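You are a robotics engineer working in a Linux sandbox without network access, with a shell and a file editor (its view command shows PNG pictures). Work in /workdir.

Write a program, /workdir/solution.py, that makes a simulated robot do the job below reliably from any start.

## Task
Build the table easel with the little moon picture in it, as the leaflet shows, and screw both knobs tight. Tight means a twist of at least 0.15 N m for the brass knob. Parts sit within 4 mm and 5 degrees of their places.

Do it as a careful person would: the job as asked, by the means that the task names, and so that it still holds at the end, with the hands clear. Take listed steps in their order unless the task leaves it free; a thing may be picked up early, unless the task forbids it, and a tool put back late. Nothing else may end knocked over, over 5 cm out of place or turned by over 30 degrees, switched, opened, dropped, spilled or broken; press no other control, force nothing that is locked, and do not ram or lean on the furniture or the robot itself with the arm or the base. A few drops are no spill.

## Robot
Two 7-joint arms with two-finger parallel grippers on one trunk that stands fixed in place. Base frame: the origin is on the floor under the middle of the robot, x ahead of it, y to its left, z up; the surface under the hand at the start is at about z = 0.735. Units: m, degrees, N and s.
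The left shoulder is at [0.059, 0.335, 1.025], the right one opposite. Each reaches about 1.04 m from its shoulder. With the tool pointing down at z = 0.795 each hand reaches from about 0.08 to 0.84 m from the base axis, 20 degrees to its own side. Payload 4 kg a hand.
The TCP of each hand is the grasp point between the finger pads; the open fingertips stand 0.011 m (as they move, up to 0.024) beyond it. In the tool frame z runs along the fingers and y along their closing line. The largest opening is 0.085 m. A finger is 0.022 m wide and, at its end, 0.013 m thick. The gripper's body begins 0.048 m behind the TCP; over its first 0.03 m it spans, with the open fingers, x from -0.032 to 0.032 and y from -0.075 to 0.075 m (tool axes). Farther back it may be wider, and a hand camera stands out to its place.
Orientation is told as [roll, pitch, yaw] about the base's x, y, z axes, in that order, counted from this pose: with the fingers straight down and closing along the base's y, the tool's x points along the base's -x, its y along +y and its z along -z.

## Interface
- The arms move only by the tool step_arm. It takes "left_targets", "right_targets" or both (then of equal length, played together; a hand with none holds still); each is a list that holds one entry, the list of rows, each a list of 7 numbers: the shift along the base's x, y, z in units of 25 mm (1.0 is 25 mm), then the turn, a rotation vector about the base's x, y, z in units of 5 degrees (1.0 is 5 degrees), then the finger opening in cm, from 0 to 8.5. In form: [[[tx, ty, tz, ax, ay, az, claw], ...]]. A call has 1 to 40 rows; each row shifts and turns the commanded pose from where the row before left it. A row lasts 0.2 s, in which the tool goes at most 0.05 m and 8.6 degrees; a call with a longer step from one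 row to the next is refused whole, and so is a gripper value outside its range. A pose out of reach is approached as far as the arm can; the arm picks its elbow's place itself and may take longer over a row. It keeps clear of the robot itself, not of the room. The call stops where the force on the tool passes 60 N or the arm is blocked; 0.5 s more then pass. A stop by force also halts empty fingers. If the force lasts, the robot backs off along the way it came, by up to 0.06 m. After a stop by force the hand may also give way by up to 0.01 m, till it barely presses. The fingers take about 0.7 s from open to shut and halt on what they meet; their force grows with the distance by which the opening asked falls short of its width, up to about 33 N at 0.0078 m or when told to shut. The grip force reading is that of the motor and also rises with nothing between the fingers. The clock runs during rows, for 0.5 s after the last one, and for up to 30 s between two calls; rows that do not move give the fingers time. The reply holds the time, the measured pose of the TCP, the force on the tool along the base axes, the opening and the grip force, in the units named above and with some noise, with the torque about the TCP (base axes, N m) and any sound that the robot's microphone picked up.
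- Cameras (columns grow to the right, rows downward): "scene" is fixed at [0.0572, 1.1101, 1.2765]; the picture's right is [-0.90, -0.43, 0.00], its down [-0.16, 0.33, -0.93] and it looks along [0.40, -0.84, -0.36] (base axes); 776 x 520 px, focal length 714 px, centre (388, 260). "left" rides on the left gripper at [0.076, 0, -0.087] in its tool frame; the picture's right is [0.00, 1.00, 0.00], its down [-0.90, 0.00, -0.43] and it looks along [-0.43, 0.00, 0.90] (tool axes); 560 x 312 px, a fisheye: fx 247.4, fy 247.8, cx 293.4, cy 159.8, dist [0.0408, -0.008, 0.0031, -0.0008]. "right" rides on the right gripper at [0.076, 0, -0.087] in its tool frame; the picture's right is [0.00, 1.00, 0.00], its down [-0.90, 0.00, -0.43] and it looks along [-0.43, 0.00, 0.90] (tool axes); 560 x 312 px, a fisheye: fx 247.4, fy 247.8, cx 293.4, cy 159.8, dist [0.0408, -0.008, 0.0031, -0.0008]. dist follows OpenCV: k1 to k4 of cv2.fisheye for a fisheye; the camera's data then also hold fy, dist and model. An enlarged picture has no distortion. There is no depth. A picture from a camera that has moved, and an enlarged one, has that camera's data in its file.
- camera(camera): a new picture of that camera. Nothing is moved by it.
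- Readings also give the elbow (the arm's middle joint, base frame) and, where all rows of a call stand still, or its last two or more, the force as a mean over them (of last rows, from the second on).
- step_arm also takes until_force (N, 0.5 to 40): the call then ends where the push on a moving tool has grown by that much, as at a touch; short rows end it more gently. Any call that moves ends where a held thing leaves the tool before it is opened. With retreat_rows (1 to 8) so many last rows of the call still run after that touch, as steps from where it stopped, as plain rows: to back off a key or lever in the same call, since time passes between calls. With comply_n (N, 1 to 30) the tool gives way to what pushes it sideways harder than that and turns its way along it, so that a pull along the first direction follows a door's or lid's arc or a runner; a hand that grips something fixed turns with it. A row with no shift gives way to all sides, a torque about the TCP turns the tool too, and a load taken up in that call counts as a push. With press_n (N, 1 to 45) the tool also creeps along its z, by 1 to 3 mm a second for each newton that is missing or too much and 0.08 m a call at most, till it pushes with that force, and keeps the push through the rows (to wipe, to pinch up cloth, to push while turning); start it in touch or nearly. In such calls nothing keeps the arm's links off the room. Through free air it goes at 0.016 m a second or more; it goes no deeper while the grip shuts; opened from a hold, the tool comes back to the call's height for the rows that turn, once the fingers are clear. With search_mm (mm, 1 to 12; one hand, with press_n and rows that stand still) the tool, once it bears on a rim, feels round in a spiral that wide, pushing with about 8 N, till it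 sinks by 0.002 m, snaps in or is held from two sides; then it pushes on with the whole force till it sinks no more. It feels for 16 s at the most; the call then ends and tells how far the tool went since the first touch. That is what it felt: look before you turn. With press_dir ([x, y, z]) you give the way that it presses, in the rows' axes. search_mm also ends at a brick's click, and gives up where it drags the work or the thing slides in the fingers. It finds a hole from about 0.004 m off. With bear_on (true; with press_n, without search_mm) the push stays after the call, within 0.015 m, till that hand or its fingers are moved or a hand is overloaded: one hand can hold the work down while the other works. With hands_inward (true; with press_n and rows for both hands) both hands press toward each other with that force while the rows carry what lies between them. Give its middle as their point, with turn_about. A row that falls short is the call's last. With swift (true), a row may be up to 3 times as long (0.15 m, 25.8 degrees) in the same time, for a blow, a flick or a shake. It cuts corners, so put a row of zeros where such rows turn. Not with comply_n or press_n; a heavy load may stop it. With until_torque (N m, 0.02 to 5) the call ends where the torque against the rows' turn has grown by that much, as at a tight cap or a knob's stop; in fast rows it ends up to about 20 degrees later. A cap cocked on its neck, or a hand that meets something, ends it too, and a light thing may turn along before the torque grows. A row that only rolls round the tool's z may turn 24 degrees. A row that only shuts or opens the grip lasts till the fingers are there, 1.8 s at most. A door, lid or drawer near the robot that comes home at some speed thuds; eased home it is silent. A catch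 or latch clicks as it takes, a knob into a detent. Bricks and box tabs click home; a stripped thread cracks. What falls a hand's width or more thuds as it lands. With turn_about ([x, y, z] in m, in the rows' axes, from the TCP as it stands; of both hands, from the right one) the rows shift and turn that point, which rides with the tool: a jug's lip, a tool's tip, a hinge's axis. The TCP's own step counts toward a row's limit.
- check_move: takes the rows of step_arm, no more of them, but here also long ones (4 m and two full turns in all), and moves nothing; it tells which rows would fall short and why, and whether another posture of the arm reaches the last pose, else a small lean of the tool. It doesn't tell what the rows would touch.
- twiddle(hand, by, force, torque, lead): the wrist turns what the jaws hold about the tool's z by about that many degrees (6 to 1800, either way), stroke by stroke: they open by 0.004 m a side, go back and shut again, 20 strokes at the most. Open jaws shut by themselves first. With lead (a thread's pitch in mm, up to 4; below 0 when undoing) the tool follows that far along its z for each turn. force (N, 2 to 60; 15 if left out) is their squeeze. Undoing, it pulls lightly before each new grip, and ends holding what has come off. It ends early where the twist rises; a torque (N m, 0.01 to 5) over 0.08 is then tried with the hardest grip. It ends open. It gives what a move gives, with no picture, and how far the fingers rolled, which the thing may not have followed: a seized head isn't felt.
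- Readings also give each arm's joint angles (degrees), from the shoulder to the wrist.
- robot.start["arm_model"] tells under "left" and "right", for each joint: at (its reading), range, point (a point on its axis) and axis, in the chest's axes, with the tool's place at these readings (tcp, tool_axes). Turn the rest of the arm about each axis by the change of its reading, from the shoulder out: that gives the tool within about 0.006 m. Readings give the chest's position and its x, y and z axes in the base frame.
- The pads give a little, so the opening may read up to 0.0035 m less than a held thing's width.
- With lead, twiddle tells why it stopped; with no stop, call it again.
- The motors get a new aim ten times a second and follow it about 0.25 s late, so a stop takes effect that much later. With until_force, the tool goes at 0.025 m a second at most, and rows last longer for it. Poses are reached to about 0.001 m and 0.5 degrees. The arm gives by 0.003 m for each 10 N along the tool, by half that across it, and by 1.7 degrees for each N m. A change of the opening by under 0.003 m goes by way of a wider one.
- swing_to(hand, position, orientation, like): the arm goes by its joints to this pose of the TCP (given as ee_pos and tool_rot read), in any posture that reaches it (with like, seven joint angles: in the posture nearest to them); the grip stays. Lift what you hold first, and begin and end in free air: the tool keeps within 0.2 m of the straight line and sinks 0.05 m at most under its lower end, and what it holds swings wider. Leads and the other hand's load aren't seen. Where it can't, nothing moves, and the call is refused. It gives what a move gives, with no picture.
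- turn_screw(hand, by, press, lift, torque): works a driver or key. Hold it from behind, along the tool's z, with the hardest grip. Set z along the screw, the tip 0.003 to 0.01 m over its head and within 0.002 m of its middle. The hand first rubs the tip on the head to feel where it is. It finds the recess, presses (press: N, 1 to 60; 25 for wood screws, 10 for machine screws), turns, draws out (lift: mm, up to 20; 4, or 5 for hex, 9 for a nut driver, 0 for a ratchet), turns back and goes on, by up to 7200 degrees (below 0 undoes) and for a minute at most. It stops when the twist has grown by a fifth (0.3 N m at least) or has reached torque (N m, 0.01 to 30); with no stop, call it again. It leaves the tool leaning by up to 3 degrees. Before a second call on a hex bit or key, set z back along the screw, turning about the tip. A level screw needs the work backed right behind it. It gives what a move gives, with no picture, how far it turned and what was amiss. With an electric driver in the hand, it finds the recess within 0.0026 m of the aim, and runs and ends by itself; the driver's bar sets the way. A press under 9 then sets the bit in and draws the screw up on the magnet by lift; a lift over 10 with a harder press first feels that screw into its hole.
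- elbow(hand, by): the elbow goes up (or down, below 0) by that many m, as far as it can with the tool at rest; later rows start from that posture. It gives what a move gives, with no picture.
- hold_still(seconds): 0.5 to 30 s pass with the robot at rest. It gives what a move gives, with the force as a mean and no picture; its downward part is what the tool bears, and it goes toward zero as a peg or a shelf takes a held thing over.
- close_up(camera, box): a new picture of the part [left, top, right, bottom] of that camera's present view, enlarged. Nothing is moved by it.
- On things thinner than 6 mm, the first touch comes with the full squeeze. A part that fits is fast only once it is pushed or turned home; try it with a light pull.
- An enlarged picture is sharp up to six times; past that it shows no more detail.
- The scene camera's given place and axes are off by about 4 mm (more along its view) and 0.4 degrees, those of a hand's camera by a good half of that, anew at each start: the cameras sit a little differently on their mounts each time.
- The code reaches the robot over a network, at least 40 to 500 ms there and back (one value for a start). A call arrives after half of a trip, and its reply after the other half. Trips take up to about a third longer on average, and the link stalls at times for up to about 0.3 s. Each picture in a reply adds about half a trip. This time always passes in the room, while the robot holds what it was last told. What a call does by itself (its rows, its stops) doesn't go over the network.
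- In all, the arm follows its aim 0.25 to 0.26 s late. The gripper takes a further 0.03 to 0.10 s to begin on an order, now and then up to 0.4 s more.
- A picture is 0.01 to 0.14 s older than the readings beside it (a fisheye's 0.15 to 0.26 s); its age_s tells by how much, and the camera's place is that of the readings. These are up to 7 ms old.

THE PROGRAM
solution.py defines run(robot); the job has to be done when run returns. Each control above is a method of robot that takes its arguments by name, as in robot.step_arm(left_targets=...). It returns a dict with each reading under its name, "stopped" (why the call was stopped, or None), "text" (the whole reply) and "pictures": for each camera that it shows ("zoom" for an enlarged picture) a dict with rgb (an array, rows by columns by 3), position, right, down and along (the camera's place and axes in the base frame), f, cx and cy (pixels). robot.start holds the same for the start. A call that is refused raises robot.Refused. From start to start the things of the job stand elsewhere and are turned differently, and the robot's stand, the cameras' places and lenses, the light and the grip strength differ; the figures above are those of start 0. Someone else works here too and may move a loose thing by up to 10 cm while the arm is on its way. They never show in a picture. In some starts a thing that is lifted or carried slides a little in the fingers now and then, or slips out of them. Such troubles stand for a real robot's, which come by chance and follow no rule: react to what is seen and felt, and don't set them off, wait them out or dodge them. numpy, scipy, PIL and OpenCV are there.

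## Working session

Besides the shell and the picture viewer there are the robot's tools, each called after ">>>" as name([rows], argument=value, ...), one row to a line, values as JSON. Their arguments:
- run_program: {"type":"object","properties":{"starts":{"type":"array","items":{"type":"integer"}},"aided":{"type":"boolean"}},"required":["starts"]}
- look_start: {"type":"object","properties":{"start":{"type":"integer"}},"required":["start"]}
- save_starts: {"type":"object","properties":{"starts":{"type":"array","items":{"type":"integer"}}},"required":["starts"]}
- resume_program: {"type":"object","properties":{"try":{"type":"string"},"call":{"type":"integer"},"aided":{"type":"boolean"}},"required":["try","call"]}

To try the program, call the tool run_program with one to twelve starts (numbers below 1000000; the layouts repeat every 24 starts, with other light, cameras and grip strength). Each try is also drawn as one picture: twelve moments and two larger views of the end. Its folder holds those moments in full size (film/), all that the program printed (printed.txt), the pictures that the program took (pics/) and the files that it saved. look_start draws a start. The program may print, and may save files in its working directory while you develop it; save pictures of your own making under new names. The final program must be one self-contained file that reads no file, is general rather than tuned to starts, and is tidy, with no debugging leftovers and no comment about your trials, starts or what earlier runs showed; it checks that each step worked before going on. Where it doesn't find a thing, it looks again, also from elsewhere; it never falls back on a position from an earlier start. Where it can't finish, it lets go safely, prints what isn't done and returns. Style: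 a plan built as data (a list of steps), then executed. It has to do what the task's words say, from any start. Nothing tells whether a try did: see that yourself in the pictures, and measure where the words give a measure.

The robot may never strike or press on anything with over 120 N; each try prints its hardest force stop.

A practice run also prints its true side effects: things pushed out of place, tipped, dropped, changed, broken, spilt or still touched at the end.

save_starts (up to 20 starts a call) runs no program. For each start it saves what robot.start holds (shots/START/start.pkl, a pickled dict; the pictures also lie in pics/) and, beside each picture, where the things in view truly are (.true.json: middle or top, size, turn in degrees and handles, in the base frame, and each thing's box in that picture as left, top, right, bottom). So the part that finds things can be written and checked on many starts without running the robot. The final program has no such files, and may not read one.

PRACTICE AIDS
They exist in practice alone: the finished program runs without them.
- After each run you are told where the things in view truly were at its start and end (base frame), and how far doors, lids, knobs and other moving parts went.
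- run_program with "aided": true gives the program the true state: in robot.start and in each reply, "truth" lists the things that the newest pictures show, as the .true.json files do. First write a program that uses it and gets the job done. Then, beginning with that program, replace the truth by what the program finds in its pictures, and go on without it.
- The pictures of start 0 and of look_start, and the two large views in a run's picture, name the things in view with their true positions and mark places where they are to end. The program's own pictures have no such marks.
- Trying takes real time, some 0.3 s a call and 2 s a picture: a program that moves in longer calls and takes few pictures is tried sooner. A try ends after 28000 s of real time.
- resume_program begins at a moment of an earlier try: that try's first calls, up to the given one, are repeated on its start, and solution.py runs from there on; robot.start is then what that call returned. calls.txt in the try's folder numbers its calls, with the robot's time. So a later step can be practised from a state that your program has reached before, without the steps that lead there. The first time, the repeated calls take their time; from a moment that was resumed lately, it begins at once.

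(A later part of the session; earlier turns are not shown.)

View /tmp/a.png

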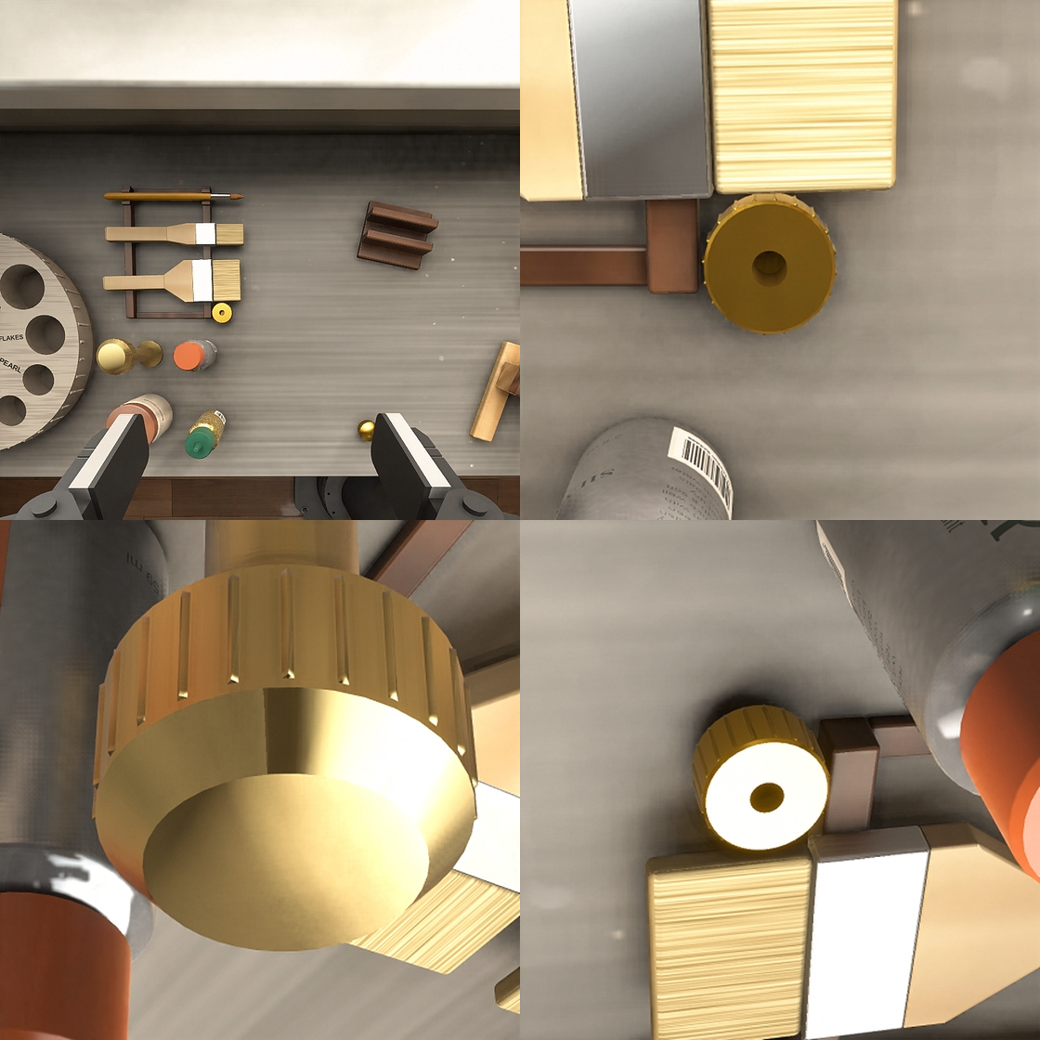

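```bash
cd /workdir/dev; export OMP_NUM_THREADS=1; cat tru.py; cat > clu.py <<'E'
from rl import *
import collections
KITN=('easel','brass knob','little moon','picture holder','leaflet')
res=collections.defaultdict(list)
for d in sorted(glob.glob('/workdir/runs/04[01]_*')+glob.glob('/workdir/runs/03[89]_*')):
    r=os.path.basename(d)
    try: w=checkpoint(r,49)
    except Exception as e: continue
    T={}
    for rec in records(r,'truth')[:60]:
        for t in rec[1] if isinstance(rec,tuple) else rec:
            T.setdefault((t['name'],round(t['centre'][0],2),round(t['centre'][1],2)),t)
    cols=[(q[:2,3],h[2]) for q,h in zip(w.room.poses,w.room.halves) if h[0]<.011]
    out=[]
    for t in T.values():
        if t['name'].startswith(KITN) or not -.35<t['centre'][1]<.6 or 'foot_top_z' not in t: continue
        hs=[h for c,h in cols if np.linalg.norm(c-t['centre'][:2])<max(t['size'][:2])/2+.01]
        res[t['name']].append((round((t['foot_top_z'][1]-TABLE_Z)*1e3),round(max(hs or [0])*1e3),round(t['centre'][1]*1e3)))
for k,v in res.items(): print(k,v)
E
python3 clu.py
```

```text
# tru.py RUN NAME : true poses over time
from fin import recs
import sys
p=None
for n,T in recs(sys.argv[1]):
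    s=sorted((tuple(round(c*1e3) for c in t['centre']),round(t['yaw']),round(t.get('tilt',0))) for t in T if sys.argv[2] in t['name'] and ('easel' in t['name'] or 'knob' in t['name'] or 'moon' in t['name']))
    if s and (p is None or any(x not in p for x in s)): print(n,s); p=s
sealed silver metallic bottle [(102, 0, 420), (102, 0, 570), (102, 30, 470), (102, 0, 470)]
sealed gold glitter bottle [(116, 130, 410), (116, 140, 560), (116, 130, 460), (116, 120, 460)]
caddy handle [(112, 140, 490), (112, 140, 540), (112, 140, 540)]
wide chip brush [(21, 120, 451), (21, 50, 501), (21, 0, 501)]
sealed base coat jar [(74, 120, 490), (74, 140, 540), (74, 0, 540)]
narrow chip brush [(21, 80, 451), (21, 50, 501), (21, 0, 501)]
brush rest [(15, 120, 462), (15, 140, 512), (15, 60, 512)]
fine detail brush [(20, 50, 451), (20, 50, 501)]
```

```bash
cd /workdir/dev; export OMP_NUM_THREADS=1; cat > clu2.py <<'E'
from rl import *
import collections
KITN=('easel','brass knob','little moon','picture holder','leaflet')
def clutter2(views, known, area, cell=0.005, coarse=4, NV=3, er=2):
    grid = table_grid(area, cell, 0)
    heights, verdicts = np.zeros(grid.shape[:2], np.float32), []
    for view in views:
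        hue, saturation, brightness = view.tint(view.project(grid))
        colourful = (saturation > 0.25) & (brightness > 0.5) & ((hue < 185) | (hue > 260))
        colourful = cv2.dilate(cv2.erode(colourful.astype(np.float32), np.ones((2, 2))), None)
        verdicts.append((2 * colourful - 1) * (shown_on_grid(view, grid, known.grown(0.008), 1) > 0.5))
    standing = np.ones(grid.shape[:2], bool)
    for height in np.arange(0.01, 0.14, 0.01):
        votes = []
        for view, verdict in zip(views, verdicts):
            eye = view.pose[:3, 3]
            behind = eye + (grid - eye) * (eye[2] - TABLE_Z) / (eye[2] - TABLE_Z - height)
            places = (behind - grid[0, 0])[..., :2] / cell
            votes.append(cv2.remap(verdict, places.astype(np.float32), None, cv2.INTER_NEAREST))
        filled = (np.min(votes, axis=0) >= 0) & (np.sum(votes, axis=0) >= 2)
        heights[filled & (standing | (np.sum(votes, axis=0) >= NV))] = height + 0.01
        standing &= cv2.dilate(filled.astype(np.uint8), np.ones((5, 5))) > 0
    tops = cv2.dilate(heights, np.ones((coarse, coarse)), anchor=(0, 0))[::coarse, ::coarse]
    middles = grid[::coarse, ::coarse][tops > 0] + (coarse - 1) * cell / 2 * (X + Y)
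    return Boxes([frame(middle) for middle in middles],
                 [(coarse * cell / 2, coarse * cell / 2, top) for top in tops[tops > 0]])
if __name__=='__main__':
  for d in sorted(glob.glob('/workdir/runs/04[01]_*')):
    r=os.path.basename(d)
    cps=sorted(int(os.path.basename(f)[2:-4]) for f in glob.glob(d+'/cp*.pkl'))
    w=checkpoint(r,cps[2]); V=views(r); vs=[mkview(V[k],w.arms[V[k]['arm']=='right'].mount) for k in sorted(V) if k<=cps[2] and not V[k]['parts']]
    T={}
    for rec in records(r,'truth')[:60]:
        for t in rec[1] if isinstance(rec,tuple) else rec:
            T.setdefault((t['name'],round(t['centre'][0],2),round(t['centre'][1],2)),t)
    things=[t for t in T.values() if not t['name'].startswith(KITN)]
    line=r+' %d views'%len(vs)
    for NV in (99,4,3,2):
        b=clutter2(vs,w.solids()+w.leaflet,((w.edge + 0.005, w.edge + 0.435), (-0.8, 0.9)),NV=NV)
        cols=[(q[:2,3],h[2]) for q,h in zip(b.poses,b.halves)]
        sil=[t for t in things if 'silver' in t['name']][0]
        hs=[h for c,h in cols if np.linalg.norm(c-sil['centre'][:2])<.02]
        ph=[(tuple(np.round(c*1e3).astype(int)),round(h*1e3)) for c,h in cols if -.35<c[1]<sil['centre'][1]-.045]
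        line+=' | NV%d silver %d phantoms %d %s'%(NV,max(hs or [0])*1e3,len(ph),str(max(ph,key=lambda p:p[1])).replace('np.int64','') if ph else '')
    print(line,flush=True)
E
python3 clu2.py
```

```text
040_start24 11 views | NV99 silver 0 phantoms 4 (((728), (468)), 40) | NV4 silver 0 phantoms 4 (((728), (468)), 40) | NV3 silver 140 phantoms 4 (((728), (468)), 40) | NV2 silver 140 phantoms 4 (((728), (468)), 40)
040_start25 11 views | NV99 silver 0 phantoms 5 (((539), (368)), 30) | NV4 silver 129 phantoms 5 (((539), (368)), 30) | NV3 silver 129 phantoms 5 (((539), (368)), 30) | NV2 silver 129 phantoms 5 (((539), (368)), 30)
040_start26 11 views | NV99 silver 0 phantoms 0  | NV4 silver 119 phantoms 0  | NV3 silver 129 phantoms 0  | NV2 silver 129 phantoms 0 
040_start27 11 views | NV99 silver 0 phantoms 5 (((657), (368)), 40) | NV4 silver 140 phantoms 6 (((637), (368)), 100) | NV3 silver 140 phantoms 8 (((637), (368)), 100) | NV2 silver 140 phantoms 9 (((497), (48)), 140)
040_start28 11 views | NV99 silver 0 phantoms 0  | NV4 silver 140 phantoms 0  | NV3 silver 140 phantoms 0  | NV2 silver 140 phantoms 0 
040_start29 11 views | NV99 silver 0 phantoms 0  | NV4 silver 0 phantoms 0  | NV3 silver 0 phantoms 0  | NV2 silver 140 phantoms 0 
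040_start30 11 views | NV99 silver 0 phantoms 6 (((786), (468)), 40) | NV4 silver 0 phantoms 6 (((786), (468)), 40) | NV3 silver 140 phantoms 6 (((786), (468)), 40) | NV2 silver 140 phantoms 6 (((786), (468)), 40)
040_start31 11 views | NV99 silver 0 phantoms 0  | NV4 silver 129 phantoms 0  | NV3 silver 140 phantoms 0  | NV2 silver 140 phantoms 0 
040_start32 11 views | NV99 silver 0 phantoms 3 (((698), (368)), 30) | NV4 silver 140 phantoms 3 (((698), (368)), 30) | NV3 silver 140 phantoms 3 (((698), (368)), 30) | NV2 silver 140 phantoms 3 (((698), (368)), 30)
040_start35 11 views | NV99 silver 0 phantoms 0  | NV4 silver 129 phantoms 0  | NV3 silver 129 phantoms 0  | NV2 silver 129 phantoms 0 
040_start37 11 views | NV99 silver 0 phantoms 0  | NV4 silver 140 phantoms 0  | NV3 silver 140 phantoms 0  | NV2 silver 140 phantoms 0 
040_start41 11 views | NV99 silver 0 phantoms 7 (((568), (368)), 30) | NV4 silver 140 phantoms 7 (((588), (368)), 100) | NV3 silver 140 phantoms 7 (((588), (368)), 100) | NV2 silver 140 phantoms 7 (((588), (368)), 100)
041_start100 11 views | NV99 silver 0 phantoms 0  | NV4 silver 140 phantoms 0  | NV3 silver 140 phantoms 0  | NV2 silver 140 phantoms 0 
041_start101 11 views | NV99 silver 0 phantoms 0  | NV4 silver 0 phantoms 0  | NV3 silver 0 phantoms 0  | NV2 silver 140 phantoms 0 
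041_start102 11 views | NV99 silver 0 phantoms 6 (((848), (468)), 50) | NV4 silver 0 phantoms 6 (((848), (468)), 50) | NV3 silver 129 phantoms 6 (((848), (468)), 50) | NV2 silver 140 phantoms 6 (((848), (468)), 50)
041_start103 11 views | NV99 silver 0 phantoms 0  | NV4 silver 129 phantoms 0  | NV3 silver 129 phantoms 0  | NV2 silver 129 phantoms 0 
041_start104 11 views | NV99 silver 0 phantoms 3 (((697), (368)), 30) | NV4 silver 140 phantoms 3 (((697), (368)), 30) | NV3 silver 140 phantoms 3 (((697), (368)), 30) | NV2 silver 140 phantoms 3 (((697), (368)), 30)
041_start107 11 views | NV99 silver 29 phantoms 0  | NV4 silver 129 phantoms 0  | NV3 silver 140 phantoms 0  | NV2 silver 140 phantoms 1 (((547), (-12)), 40)
041_start108 11 views | NV99 silver 0 phantoms 0  | NV4 silver 129 phantoms 0  | NV3 silver 140 phantoms 0  | NV2 silver 140 phantoms 0 
041_start109 11 views | NV99 silver 0 phantoms 0  | NV4 silver 140 phantoms 0  | NV3 silver 140 phantoms 0  | NV2 silver 140 phantoms 0 
041_start111 11 views | NV99 silver 29 phantoms 0  | NV4 silver 129 phantoms 0  | NV3 silver 140 phantoms 0  | NV2 silver 140 phantoms 0 
041_start97 11 views | NV99 silver 0 phantoms 0  | NV4 silver 119 phantoms 0  | NV3 silver 119 phantoms 0  | NV2 silver 119 phantoms 0 
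041_start98 11 views | NV99 silver 0 phantoms 0  | NV4 silver 109 phantoms 0  | NV3 silver 129 phantoms 0  | NV2 silver 129 phantoms 0 
041_start99 11 views | NV99 silver 0 phantoms 3 (((696), (368)), 40) | NV4 silver 140 phantoms 4 (((676), (368)), 100) | NV3 silver 140 phantoms 4 (((676), (368)), 100) | NV2 silver 140 phantoms 9 (((496), (68)), 120)
```

```bash
cd /workdir; export OMP_NUM_THREADS=1; python3 - <<'E'
import sys; sys.path.insert(0,'dev'); from sub import sub
sub('src/25_vision.py','''        filled = (np.min(votes, axis=0) >= 0) & (np.sum(votes, axis=0) >= 2)
        heights[filled & standing] = height + 0.01
        standing &= cv2.dilate(filled.astype(np.uint8), np.ones((5, 5))) > 0
''','''        agreeing = (np.min(votes, axis=0) >= 0) * np.sum(votes, axis=0)
        heights[agreeing >= 3 - standing] = height + 0.01
        standing &= cv2.dilate((agreeing >= 2).astype(np.uint8), np.ones((5, 5))) > 0
''')
sub('src/25_vision.py','''    """Columns that hold all the colourful things on the table which are not among the known ones."""''','''    """Columns that hold all the colourful things on the table which are not among the known ones.

    It takes two views that agree, or three for a spot with nothing colourful under it, like a grey bottle's cap.
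    """''')
sub('src/40_workplace.py','''        shapes = [(self.whole(part), part.pose, self.screens(part) + self.other(arm).boxes()) for part in subjects]
''','''        in_between = self.other(arm).boxes() + self.room.at(shift(z=-0.008))
        shapes = [(self.whole(part), part.pose, self.screens(part) + in_between) for part in subjects]
''')
E
./build.sh dev "MOST_TRIES=9"; cd dev; cat > kclu.py <<'E'
from kcp import *
import pickle as pk
RUNS=sorted(glob.glob('/workdir/runs/04[01]_*'))
for k in map(int,sys.argv[1:]):
    d=RUNS[k]; r=os.path.basename(d)
    cps=sorted(int(os.path.basename(f)[2:-4]) for f in glob.glob(d+'/cp*.pkl'))
    w=from_cp(r,cps[2]); V=rl.views(r); vs=[rl.mkview(V[k],w.arms[V[k]['arm']=='right'].mount) for k in sorted(V) if k<=cps[2] and not V[k]['parts']]
    w.room = TABLE.boxes.at(on_table(w.edge, 0, 0)) + w.leaflet.grown(0.004)+clutter(vs,w.solids()+w.leaflet,((w.edge + 0.005, w.edge + 0.435), (-0.8, 0.9)))
    print(r,len(w.room.poses),end=' '); go_on(w)
E
cat kall.sh; TMO=400 ./kall.sh kclu.py $(seq 0 23)
```

```text
#!/bin/bash
export OMP_NUM_THREADS=1 OPENBLAS_NUM_THREADS=1
cd /workdir/dev; echo "${@:2}" | tr ' ' '\n' | xargs -P2 -I{} timeout ${TMO:-150} python3 $1 {} 2>&1 | cut -c1-330
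040_start24 76 ok mas:L12/87 mas:L0/0*(-7,-44,45) mas:L24/74 led:L0/9 LOW-49 hol:L50/49*(-97,8,0) pic:L0/10 bar:R14/18 kno:L0/10 kno:L0/10 LOW-50 hol:L50/50*(97,-8,0) ctr ctr cpu27
040_start25 89 ok mas:L25/65 mas:L11/78 led:R0/10 hol:R30/30*(-41,-43,0) pic:L0/10 bar:R15/18 kno:L0/10 kno:L20/19*(25,-5,0) kno:L0/10 hol:R30/30*(41,43,0) ctr ctr cpu30
040_start27 102 ok mas:L24/65 mas:L25/74 led:R0/9 pic:L0/10 bar:R0/10 kno:L0/10 kno:L0/10 ctr ctr cpu20
040_start26 86 ok bas:L9/9*(-4,2,60) mas:L9/99 mas:L24/24*(-40,9,0) mas:L0/99 led:R0/9 LOW-51 hol:L50/50*(-189,46,0) pic:L0/10 bar:R0/10 kno:L0/10 kno:L0/10 LOW-50 hol:L50/50*(189,-46,0) ctr ctr cpu28
040_start28 87 ok mas:R0/80 mas:L12/78 led:R0/9 hol:R50/49*(-55,33,0) pic:L0/10 bar:R0/10 kno:L0/10 kno:L0/10 hol:R49/50*(55,-33,0) ctr ctr cpu16
040_start29 82 ok bas:L9/9*(22,0,175) mas:L11/78 mas:L0/0*(-37,-3,0) mas:L12/78 led:L0/10 hol:L30/29*(-93,46,15) pic:L0/10 bar:R0/10 kno:L0/10 kno:L0/10 hol:L30/30*(93,-46,15) ctr ctr cpu24
040_start30 83 ok bas:L22/22*(9,9,179) mas:L0/89 mas:L12/87 led:R15/14*(10,-30,45) led:R0/9 hol:L50/50*(-145,-8,0) pic:L0/10 bar:R0/10 kno:L0/10 kno:L20/20*(-91,23,0) kno:L0/10 hol:L30/30*(145,8,0) ctr ctr cpu21
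040_start31 107 ok bas:L9/9*(29,-5,177) mas:L24/65 mas:L11/78 led:R0/0*(19,-19,0) led:R0/9 pic:L14/18 bar:R0/10 kno:L0/10 kno:L19/20*(-32,0,0) kno:L0/10 ctr ctr cpu22
040_start32 78 ok bas:R10/9*(15,1,162) mas:L25/75 mas:L0/0*(11,-67,45) mas:L25/75 led:R0/10 pic:L0/10 bar:R0/10 kno:L0/10 kno:L0/10 ctr ctr cpu19
040_start35 63 ok mas:L25/65 mas:L25/65 led:R14/15*(-13,-31,0) led:R0/10 pic:L15/18 bar:R0/10 kno:L0/10 kno:L20/19*(16,22,0) kno:L0/10 ctr ctr cpu18
040_start41 111 ok mas:L24/65 mas:L9/90 led:R0/9 hol:R50/49*(-38,0,0) pic:L0/10 bar:R0/0*(2,5,45) bar:R0/10 kno:L0/10 kno:L0/10 hol:R50/50*(38,0,0) ctr ctr cpu22
040_start37 70 ok bas:R10/10*(13,-2,176) mas:L11/87 mas:L11/87 led:R0/9 LOW-50 hol:L29/29*(-33,8,0) pic:L0/10 bar:R0/10 kno:L0/10 kno:L0/10 ctr ctr cpu40
041_start100 66 ok mas:R0/80 mas:L12/78 led:R0/9 hol:R50/50*(-53,31,0) pic:L0/10 bar:R0/10 kno:L0/10 kno:L0/10 hol:R50/50*(53,-31,0) ctr ctr cpu16
041_start101 93 ok bas:L9/9*(21,0,175) mas:L11/78 mas:L0/0*(2,35,0) mas:L11/78 led:L0/9 hol:L30/29*(-94,45,15) pic:L0/10 bar:R0/10 kno:L0/10 kno:L0/10 hol:L29/30*(94,-45,15) ctr ctr cpu24
041_start102 110 ok bas:L22/22*(10,9,179) mas:L0/89 mas:L12/88 led:R15/15*(11,-31,45) led:R0/10 hol:L50/49*(-143,-9,0) pic:L0/10 bar:R0/10 kno:L0/10 kno:L20/19*(-89,22,0) kno:L0/10 hol:L29/30*(143,9,0) ctr ctr cpu24
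041_start103 91 ok bas:L9/9*(29,-5,177) mas:L24/65 mas:L11/78 led:R0/0*(18,-20,0) led:R0/10 pic:L0/10 bar:R0/10 kno:L0/10 kno:L19/20*(-32,0,0) kno:L0/10 ctr ctr cpu19
041_start104 94 ok bas:R9/9*(12,2,162) mas:L12/88 mas:L0/0*(9,-66,45) mas:L25/75 led:R0/10 pic:L0/10 bar:R0/10 kno:L0/10 kno:L0/10 ctr ctr cpu18
041_start107 104 ok mas:L24/65 mas:L24/65 led:R14/15*(-13,-30,0) led:R0/10 pic:L15/18 bar:R0/10 kno:L0/10 kno:L0/10 ctr ctr cpu17
041_start108 112 ok bas:L10/10*(-5,-12,177) mas:L11/87 mas:L0/0*(13,-54,45) mas:L24/74 led:R0/0*(-5,-29,0) led:R0/9 pic:L0/10 bar:R0/10 kno:L19/19*(9,-131,0) kno:R0/10 kno:L20/19*(-31,18,0) kno:L0/10 ctr ctr cpu21
041_start111 108 ok bas:L10/10*(-3,-8,179) mas:L25/65 mas:L12/78 led:R0/9 pic:L15/18 bar:R0/10 kno:L0/10 kno:L27/28*(-146,74,90) kno:L0/10 ctr ctr cpu18
041_start109 106 ok bas:R10/9*(15,-2,176) mas:L11/88 mas:L11/88 led:R0/10 LOW-50 hol:L30/29*(-28,28,0) pic:L0/10 bar:R0/10 kno:L0/10 kno:L0/10 LOW-50 hol:L30/30*(28,-28,0) ctr ctr cpu42
041_start97 55 ok mas:L25/65 mas:L12/78 led:R0/10 hol:R29/30*(-40,-44,0) pic:L0/10 bar:R15/18 kno:L0/10 kno:L20/20*(8,-26,0) kno:L0/10 hol:R30/29*(40,44,0) ctr ctr cpu22
041_start98 63 ok bas:L10/10*(-5,2,60) mas:L0/90 mas:L24/24*(-41,10,0) mas:L0/100 led:R0/10 LOW-50 hol:L50/49*(-189,46,0) pic:L0/10 bar:R0/10 kno:L0/10 kno:L0/10 LOW-50 hol:L50/50*(189,-46,0) ctr ctr cpu25
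041_start99 102 ok mas:R11/78 mas:L24/75 led:R0/10 pic:L0/10 bar:R0/10 kno:L0/10 kno:L0/10 ctr ctr cpu18
```

```bash
cd /workdir; ./build.sh dev "MOST_TRIES=9"; cat dev/exp_drop.txt; cat dev/tail.py | head -120; ls runs | cut -d_ -f1 | uniq -c | tr '\n' ' '
```

```text
_dice = np.random.default_rng()
_travel = Workplace.travel
def _dropping(self, arm, path):
    part = self.held(arm)
    names = [f.name for f in traceback.extract_stack()]
    if part and 'carry_out' in names[-4:] and part.shape.name in _DROPS and len(path) > 6:
        _DROPS.remove(part.shape.name)
        k = int(len(path) * _dice.uniform(0.1, 0.75 if part.shape is MAST else 1.0)) + 1
        k = min(max(k, len(path) - 30), len(path))
        if k > 38: _travel(self, arm, path[:k - 10]); path = path[k - 10:]; k = 10
        rows = arm.rows(path[:k] + path[k - 1:k] * 3)
        for row in rows[k - 1:]: row[6] = min(8.5, arm.width * 100 + 0.8)
        print('  TEST DROP', part.shape.name, k, len(path))
        self.order(arm, 'step_arm', None, **{f'{arm.name}_targets': [rows]})
        self.drive(arm, [arm.aim], rest=5)
    return _travel(self, arm, path)
Workplace.travel = _dropping
_DROPS = ['mast', 'ledge', 'top bar', 'knob']


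# ================= development wrapper =================
import pickle, sys, time, traceback, io, glob, os, warnings
warnings.filterwarnings('ignore', message='Gimbal')
_RESUME = None  # (run folder, checkpoint name)
_run = run
class _P(pickle.Pickler):
    def persistent_id(s, o):
        if isinstance(o, Shape): return ('shape', o.name)
        if isinstance(o, _Log): return ('robot',)
        if isinstance(o, np.ndarray) and o.shape == (4, 4):
            for i, f in enumerate(FITTINGS.values()):
                for j, p in enumerate(f.places):
                    if p is o: return ('place', i, j)
        if isinstance(o, (Part, Arm, Workplace, Boxes, View)): return None
    def reducer_override(s, o):
        return NotImplemented
class _U(pickle.Unpickler):
    def find_class(s, m, n):
        return globals()[n] if n in ('Part', 'Arm', 'Workplace', 'Boxes', 'View', 'Grip', 'Move') else super().find_class(m, n)
    def persistent_load(s, p):
        if p[0] == 'shape': return next(v for v in globals().values() if isinstance(v, Shape) and v.name == p[1])
        if p[0] == 'robot': return _state['robot']
        return list(FITTINGS.values())[p[1]].places[p[2]]
_state = {}
def _note(*a):
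    with open('trace.txt', 'a') as f: print(*a, file=f)
def _fmt(pose):
    return '(%.1f %.1f %.1f | %.1f %.1f %.1f)' % (*(pose[:3, 3] * 1e3), *Rotation.from_matrix(pose[:3, :3]).as_euler('xyz', degrees=True))
class _Log:
    def __init__(s, robot, start=None, n=0):
        s.r, s.start, s.Refused, s.n, s.clock, s.truth = robot, start or robot.start, robot.Refused, n, 0, None
    def __getattr__(s, name):
        def call(**k):
            s.n += 1
            who = '/'.join(f.name for f in traceback.extract_stack()[-7:-1] if f.name not in ('order', 'call', '<lambda>', 'run', '_run', 'wrapped'))
            try: r = getattr(s.r, name)(**k)
            except s.Refused as e:
                _note(s.n, name, 'REFUSED', e, who); raise
            s.clock = r.get('clock', s.clock)
            opts = {a: (np.round(v, 3).tolist() if not isinstance(v, str) else v) for a, v in k.items() if 'targets' not in a}
            line = ''
            for h in ('left', 'right'):
                if (h + '_targets' in k or k.get('hand') == h) and h + '_ee_pos' in r:
                    line += ' %s n%d p%s r%s F%s T%s w%.1f' % (h[0].upper(), len(k.get(h + '_targets', [[]])[0]), np.round(np.array(r[h + '_ee_pos']) * 1e3, 1).tolist(), r[h + '_tool_rot'], r[h + '_ft_force'], r[h + '_wrist_torque'], r[h + '_gripper_width'] * 1e3)
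            extra = [l for l in r['text'].split('\n') if not l.startswith(("left_", "right_", "clock", "chest", "truth", "stopped")) and 'joints allow' not in l and 'as far as the arm can: row 1' not in l and l.strip()] if name not in ('close_up', 'camera') else ''
            _note(s.n, 't%.1f' % s.clock, name, opts or '', line, 'STOP[%s]' % r['stopped'].replace('the force on the tool changed by as much as was asked', 'touch').replace('; the commanded pose now lies on the row\'s line, as far along as the tool got', '').replace('stopped in ', '').replace('; the commanded pose is now the measured one', '') if r.get('stopped') else '', str(extra)[:400] if extra else '', '<%s>' % who)
            if name in ('close_up', 'camera') and r.get('truth'):
                s.truth = r['truth']
                with open('truth.pkl', 'ab') as f: pickle.dump((s.n, r['truth']), f)
            return r
        return call
_refit = Workplace.refit
def wrapped(self, part, views, *a, **k):
    before = part.pose
    ok = _refit(self, part, views, *a, **k)
    sh = [round(float(support(self.whole(part), part.pose, [v], self.screens(part))[1]), 2) for v in views[-4:]]
    _note('   refit', part.shape.name, round(float(ok), 2) or False, _fmt(part.pose), 'moved', _fmt(inverse(before) @ part.pose), sh)
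    with open('fits.pkl', 'ab') as f:
        pickle.dump(dict(n=self.robot.n, name=part.shape.name, ok=ok, before=before, pose=part.pose, views=[(v.n, v.mount.copy(), v.blockers.poses, v.blockers.halves) for v in views],
                         parts=[(p.shape.name, p.pose) for p in self.parts], k=self.parts.index(part) if part in self.parts else -1), f)
    return ok
Workplace.refit = wrapped
_picture = Workplace.picture
def _pic(self, arm, *a, **k):
    v = _picture(self, arm, *a, **k); v.n = self.robot.n
    with open('view%d.pkl' % v.n, 'wb') as f:
        pickle.dump(dict(n=v.n, arm=arm.name, given=v.given, focal=v.focal, centre=v.centre, jpg=cv2.imencode('.jpg', _state['rgb'], [cv2.IMWRITE_JPEG_QUALITY, 97, cv2.IMWRITE_JPEG_SAMPLING_FACTOR, cv2.IMWRITE_JPEG_SAMPLING_FACTOR_444])[1], blockers=(v.blockers.poses, v.blockers.halves), mount=arm.mount.copy(),
                         parts=[(p.shape.name, p.pose) for p in self.parts]), f)
    return v
Workplace.picture = _pic
_vinit = View.__init__
def _vi(self, picture, *a):
    _state['rgb'] = picture['rgb']; _vinit(self, picture, *a)
View.__init__ = _vi
_sits = sits
def sits(work, part, in_base, views):
    ok = _sits(work, part, in_base, views)
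    target, tilt = work.one(BASE).pose @ in_base, 0.02 if part.shape is KNOB else 2
    pose = fit(part.shape, target, views, work.screens(part), spread=(2, 2, 3, tilt, tilt, tilt), pivot=target @ frame(part.shape.middle), windows=MEDIUM)
    _note('   sits', part.shape.name, ok, _fmt(inverse(target @ frame(part.shape.middle)) @ pose @ frame(part.shape.middle)), [round(float(support(part.shape, pose, [v], work.screens(part), 1.0)[1]), 2) for v in views])
    return ok
_search_anyhow = search_anyhow
def search_anyhow(work, part, views, *a, **k):
    t0 = time.process_time(); pose = _search_anyhow(work, part, views, *a, **k)
    _note('   anyhow', part.shape.name, [v.n for v in views], pose is not None and (_fmt(pose), part.shape.laid(pose)[0], part.shape.lies_flat(pose), [round(float(support(part.shape, pose, [v], work.screens(part), 0.8)[1]), 2) for v in views]), 'cpu%.0f' % (time.process_time() - t0))
    return pose
_pick_up = pick_up
def pick_up(work, move):
    _note('   MOVE', move.part.shape.name, move.arm.name, 'grip', _fmt(move.grip.pose), 'from', _fmt(move.part.pose), 'to', _fmt(move.target), 'mount' if move.place is not None else 'SHIFT')
    return _pick_up(work, move)
def _checkpointed(k, step):
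    def action(work, *a):
        _note('==', k, step.words, 'call', work.robot.n, 'cpu%.0f' % time.process_time())
        try:
            state = dict(work.__dict__); state.pop('views', None)
            sys.modules.setdefault(Part.__module__, type(sys)('m')).__dict__.update({c.__name__: c for c in (Part, Arm, Workplace, Boxes, View, Grip, Move)})
            with open('cp%d.pkl' % work.robot.n, 'wb') as f: _P(f).dump((k, state, work.robot.start))
        except Exception as e: _note('no checkpoint', repr(e))
        try: return step.action(work, *a)
        except Exception as e:
            _note('!! TROUBLE' if isinstance(e, Trouble) else '!! TROUBLE CRASH ' + traceback.format_exc(), e, '/'.join(f.name for f in traceback.extract_tb(e.__traceback__)[1:])); raise
        finally:
            for p in work.parts: _note('     ', p.shape.name, _fmt(p.pose), 'placed' if p.place is not None else '', 'lost' if p.lost else '')
    return step._replace(action=action)
def run(robot):
    global PLAN, Workplace
    np.set_printoptions(suppress=True, linewidth=200, precision=3)
    steps = [_checkpointed(k, s) for k, s in enumerate(PLAN)]
    log = _state['robot'] = _Log(robot)
    if _RESUME:
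        with open('%s/cp%d.pkl' % _RESUME, 'rb') as f: _, state, log.start = _U(f).load()
        log.n = _RESUME[1]
        def init(self, robot): self.__dict__.update(state); self.views = []; _FIX(self)
        Workplace.__init__ = init
    PLAN[:] = steps[:_LAST]
    if _EXP:
        def exp(work):
            r = work.robot.hold_still(seconds=0.5)
      1 002       1 003       1 004       1 005       1 006       1 007       2 008      12 009       2 010       1 011       1 012       2 013       1 014       1 015       2 016       1 017       1 018       1 019       1 020       1 021       1 022       1 023       1 024       4 025      12 026       1 027      12 028      12 029       4 030       2 031       1 032       1 033      12 034       1 035       1 036       4 037       1 038       1 039      12 040      12 041 
```

```bash
cd /workdir; export OMP_NUM_THREADS=1; dev/top.sh 041_start107 | tail -22 | head -12; cd dev; python3 tru.py 041_start107 moon | tail -4; cd ..; grep -n "anyhow" runs/041_start107/trace.txt | tail -70 | head -14 | cut -c1-250
```

```text
303: MOVE ledge right grip (1 -7 25 | 180 -15 180) from (567 -143 734 | -0 -0 -3) to (570 -175 735 | -0 -0 -48) SHIFT
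323: == 5 slide the ledge down the masts call 323
327: MOVE ledge right grip (0 -7 22 | 180 0 -0) from (570 -175 735 | -0 -0 -48) to (556 -1 828 | -10 -0 87) mount
372: == 6 stand the picture on the ledge call 372
377: MOVE picture left grip (-1 0 113 | 180 -15 -0) from (748 279 743 | -0 -0 -68) to (577 -2 799 | -10 -0 87) mount
391: !! TROUBLE the picture slipped out of the fingers <order>
391: == 6 stand the picture on the ledge call 391
439: !! TROUBLE the picture is not in sight <find_fallen>
439: == 6 stand the picture on the ledge call 439
479: !! TROUBLE the picture is not in sight <find_fallen>
479: == 6 stand the picture on the ledge call 479
520: !! TROUBLE the picture is not in sight <find_fallen>
3 [((748, 280, 798), -69, 0)]
388 [((748, 280, 798), -68, 0)]
394 [((631, 119, 779), -4, 46)]
712:   anyhow picture [463, 465, 469] False cpu3
715:   anyhow picture [442, 443, 451, 461, 471] False cpu7
718:   anyhow picture [442, 443, 451, 461, 471, 473] False cpu9
721:   anyhow picture [442, 443, 451, 461, 471, 473, 475] False cpu8
724:   anyhow picture [442, 443, 451, 461, 471, 473, 475, 477] False cpu11
727:   anyhow picture [442, 443, 451, 461, 471, 473, 475, 477, 479] False cpu13
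745:   anyhow picture [483, 484] ('(577.9 -21.0 803.6 | -10.0 5.3 87.4)', 0, np.False_, [0.77, 0.74]) cpu7
752:   anyhow picture [486, 488, 490] False cpu4
755:   anyhow picture [483, 484, 492] ('(670.2 -272.4 747.6 | 10.3 1.1 -90.0)', 0, np.False_, [0.0, 0.61, 0.03]) cpu7
764:   anyhow picture [496, 498, 500] False cpu5
767:   anyhow picture [483, 484, 492, 502] ('(549.5 12.4 923.1 | 93.5 3.4 87.0)', 1, np.False_, [0.14, 0.0, 0.49, 0.0]) cpu8
776:   anyhow picture [504, 506, 510] False cpu3
779:   anyhow picture [483, 484, 492, 502, 512] False cpu7
782:   anyhow picture [483, 484, 492, 502, 512, 514] False cpu9
```

View /workdir/runs/041_start107/film.png

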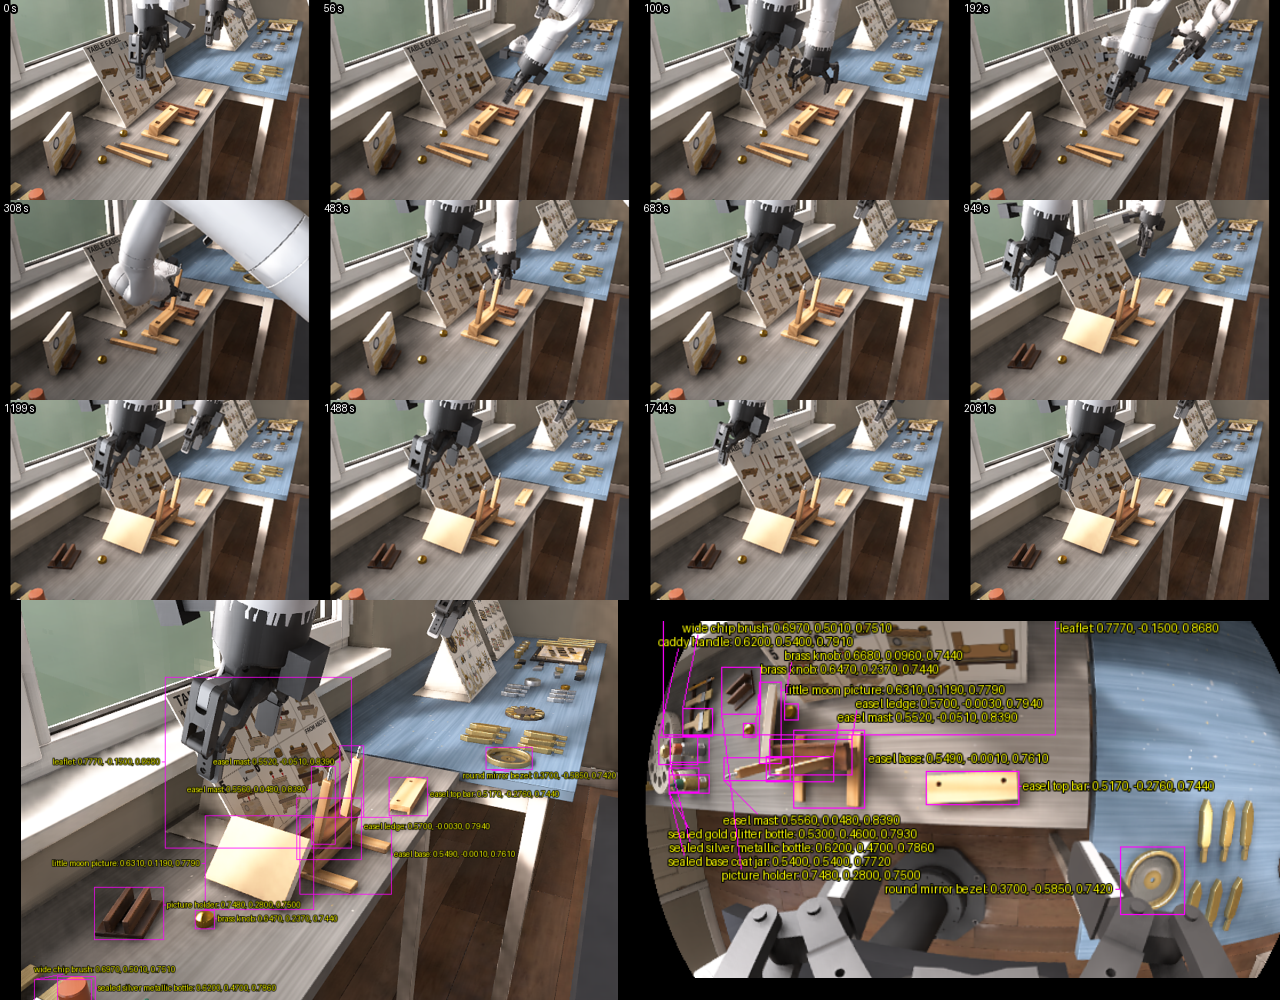

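```bash
cd /workdir; cat > dev/slips.py <<'E'
import glob,os,re
for d in sorted(glob.glob('/workdir/runs/0[234]*')):
    try: P=open(d+'/printed.txt').read().split('\n'); T=open(d+'/trace.txt').read().split('\n')
    except: continue
    real=[]; test=False
    for l in P:
        if 'TEST DROP' in l: test=True
        elif 'slipped out' in l:
            real.append(not test); test=False
    sl=[i for i,l in enumerate(T) if 'TROUBLE' in l and 'slipped out' in l]
    if len(sl)!=len(real): continue
    out=[]
    for i,r in zip(sl,real):
        if not r: continue
        name=T[i].split('the ')[1].split(' slipped')[0]
        prev=[l for l in T[max(0,i-4):i] if 'step_arm' in l and 'set_claw' not in l]
        who=prev[-1].split('<')[-1].strip('>').replace('action/','').replace('attempt/','') if prev else ''
        pos=re.search(r'p\[(.*?)\]',prev[-1]).group(1) if prev else ''
        nxt=[l for l in T[i+1:] if 'TROUBLE' in l or 'MOVE' in l][:1]
        out.append('   %s at (%s) %s -> %s'%(name,pos,who[-45:],nxt[0].strip()[:60] if nxt and 'TROUBLE' in nxt[0] else 'ok'))
    if out: print(os.path.basename(d),'NOTDONE' if any('not done' in l for l in P) else ''); print('\n'.join(out))
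E
python3 dev/slips.py
```

```text
025_start28 
   mast at (596.1, 43.6, 984.6) mount/carry_out/go/travel/drive -> ok
   knob at (644.3, 190.6, 800.8) mount/pick_up/pick_up/drive -> !! TROUBLE the left arm did not get through mount/review/par
026_start25 NOTDONE
   mast at (463.6, 115.6, 841.9) mount/carry_out/go/travel/drive -> ok
026_start32 NOTDONE
   knob at (471.4, 78.4, 986.6) mount/carry_out/go/travel/drive -> ok
026_start41 NOTDONE
   ledge at (453.1, -34.8, 951.2) mount/carry_out/push_home/feel/drive -> !! TROUBLE the ledge is not in sight mount/review/search_tab
026_start43 NOTDONE
   mast at (624.7, 141.0, 804.2) mount/pick_up/pick_up/drive -> !! TROUBLE the left arm did not get through mount/review/par
   ledge at (629.7, -209.9, 812.8) mount/pick_up/pick_up/drive -> !! TROUBLE the right arm did not get through mount/review/pa
   ledge at (629.6, -210.7, 994.9) mount/carry_out/go/travel/drive -> !! TROUBLE the ledge is not in sight mount/review/search_tab
028_start24 
   mast at (593.1, 179.0, 882.3) mount/carry_out/go/travel/drive -> ok
   top bar at (545.7, -36.0, 985.4) mount/carry_out/go/travel/drive -> ok
   knob at (504.2, 298.0, 801.6) mount/pick_up/pick_up/drive -> ok
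028_start25 
   mast at (456.4, 100.9, 804.9) mount/pick_up/pick_up/drive -> ok
   ledge at (420.1, -211.8, 849.8) mount/carry_out/go/travel/drive -> ok
028_start28 
   mast at (601.9, 36.6, 803.5) mount/pick_up/pick_up/drive -> ok
   ledge at (560.6, -206.4, 931.5) mount/carry_out/go/travel/drive -> ok
028_start32 NOTDONE
   mast at (578.7, 192.2, 852.9) mount/carry_out/go/travel/drive -> ok
   knob at (461.0, 311.5, 801.0) mount/pick_up/pick_up/drive -> ok
028_start41 
   mast at (498.7, 72.2, 802.6) mount/pick_up/pick_up/drive -> ok
029_start49 
   top bar at (408.3, -319.7, 984.9) mount/carry_out/go/travel/drive -> ok
029_start50 NOTDONE
   ledge at (657.8, -41.2, 995.9) mount/carry_out/go/travel/drive -> ok
   ledge at (654.8, 4.7, 994.9) mount/carry_out/go/travel/drive -> !! TROUBLE there is no way to move the ledge mount/next_move
029_start53 NOTDONE
   mast at (621.8, 240.3, 773.2) mount/carry/set_down/travel/drive -> ok
   ledge at (619.8, 104.5, 998.0) mount/carry_out/go/travel/drive -> !! TROUBLE the ledge is not in sight mount/review/find_falle
029_start54 
   ledge at (683.9, -133.1, 1003.2) mount/carry_out/go/travel/drive -> ok
029_start56 
   knob at (462.3, 309.7, 800.4) mount/pick_up/pick_up/drive -> ok
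029_start59 
   knob at (664.4, 121.5, 778.9) carry/set_down/go/travel/drive -> ok
029_start65 NOTDONE
   mast at (500.3, 71.3, 802.7) mount/carry_out/go/travel/drive -> ok
   ledge at (450.3, -20.1, 853.5) mount/carry_out/push_home/feel/drive -> ok
   top bar at (461.6, -87.4, 982.5) mount/carry_out/go/travel/drive -> !! TROUBLE there is no way to move the top bar mount/next_mo
030_start83 NOTDONE
   ledge at (566.3, -159.1, 798.4) mount/pick_up/pick_up/drive -> ok
034_start74 
   ledge at (662.5, -119.8, 835.2) mount/carry_out/go/travel/drive -> ok
   ledge at (665.2, -140.6, 773.2) carry/set_down/go/travel/drive -> ok
   top bar at (651.9, -89.0, 982.4) mount/carry_out/go/travel/drive -> ok
034_start76 
   mast at (598.9, 42.3, 985.3) mount/carry_out/go/travel/drive -> ok
034_start87 
   mast at (599.9, 145.5, 802.7) mount/pick_up/pick_up/drive -> ok
   knob at (573.0, 236.7, 990.0) mount/carry_out/go/travel/drive -> ok
   knob at (601.4, 150.8, 987.6) mount/carry_out/go/travel/drive -> ok
034_start89 
   mast at (500.6, 70.7, 924.0) mount/carry_out/go/travel/drive -> ok
034_start91 
   top bar at (621.1, -316.5, 799.2) mount/pick_up/pick_up/drive -> ok
   top bar at (601.6, -185.0, 982.1) mount/carry_out/go/travel/drive -> ok
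   knob at (630.5, 191.2, 850.7) mount/carry_out/go/travel/drive -> !! TROUBLE the left arm did not get through mount/review/par
037_start73 NOTDONE
   mast at (440.7, 65.9, 828.6) mount/carry_out/go/travel/drive -> ok
   ledge at (389.6, -20.4, 978.4) mount/carry_out/go/travel/drive -> !! TROUBLE the right arm did not get through mount/review/fi
037_start76 NOTDONE
   top bar at (573.0, -421.3, 797.3) mount/pick_up/pick_up/drive -> ok
037_start89 NOTDONE
   ledge at (463.3, -96.8, 980.8) mount/carry_out/go/travel/drive -> !! TROUBLE the ledge is not in sight mount/review/find_falle
040_start24 NOTDONE
   mast at (619.8, 203.5, 802.5) mount/pick_up/pick_up/drive -> ok
040_start28 
   mast at (620.5, -4.4, 867.4) carry_out/go/_dropping/travel/drive -> ok
041_start102 
   mast at (692.3, 252.4, 803.3) mount/pick_up/pick_up/drive -> ok
   picture holder at (699.1, 251.6, 766.5) set_down/go/_dropping/travel/drive -> ok
041_start107 NOTDONE
   picture at (627.0, 112.4, 1076.0) carry_out/go/_dropping/travel/drive -> !! TROUBLE the picture is not in sight mount/review/find_fal
041_start108 
   top bar at (565.5, -241.0, 983.0) carry_out/go/_dropping/travel/drive -> ok
041_start99 NOTDONE
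   ledge at (517.5, -234.1, 796.6) mount/pick_up/pick_up/drive -> ok
```

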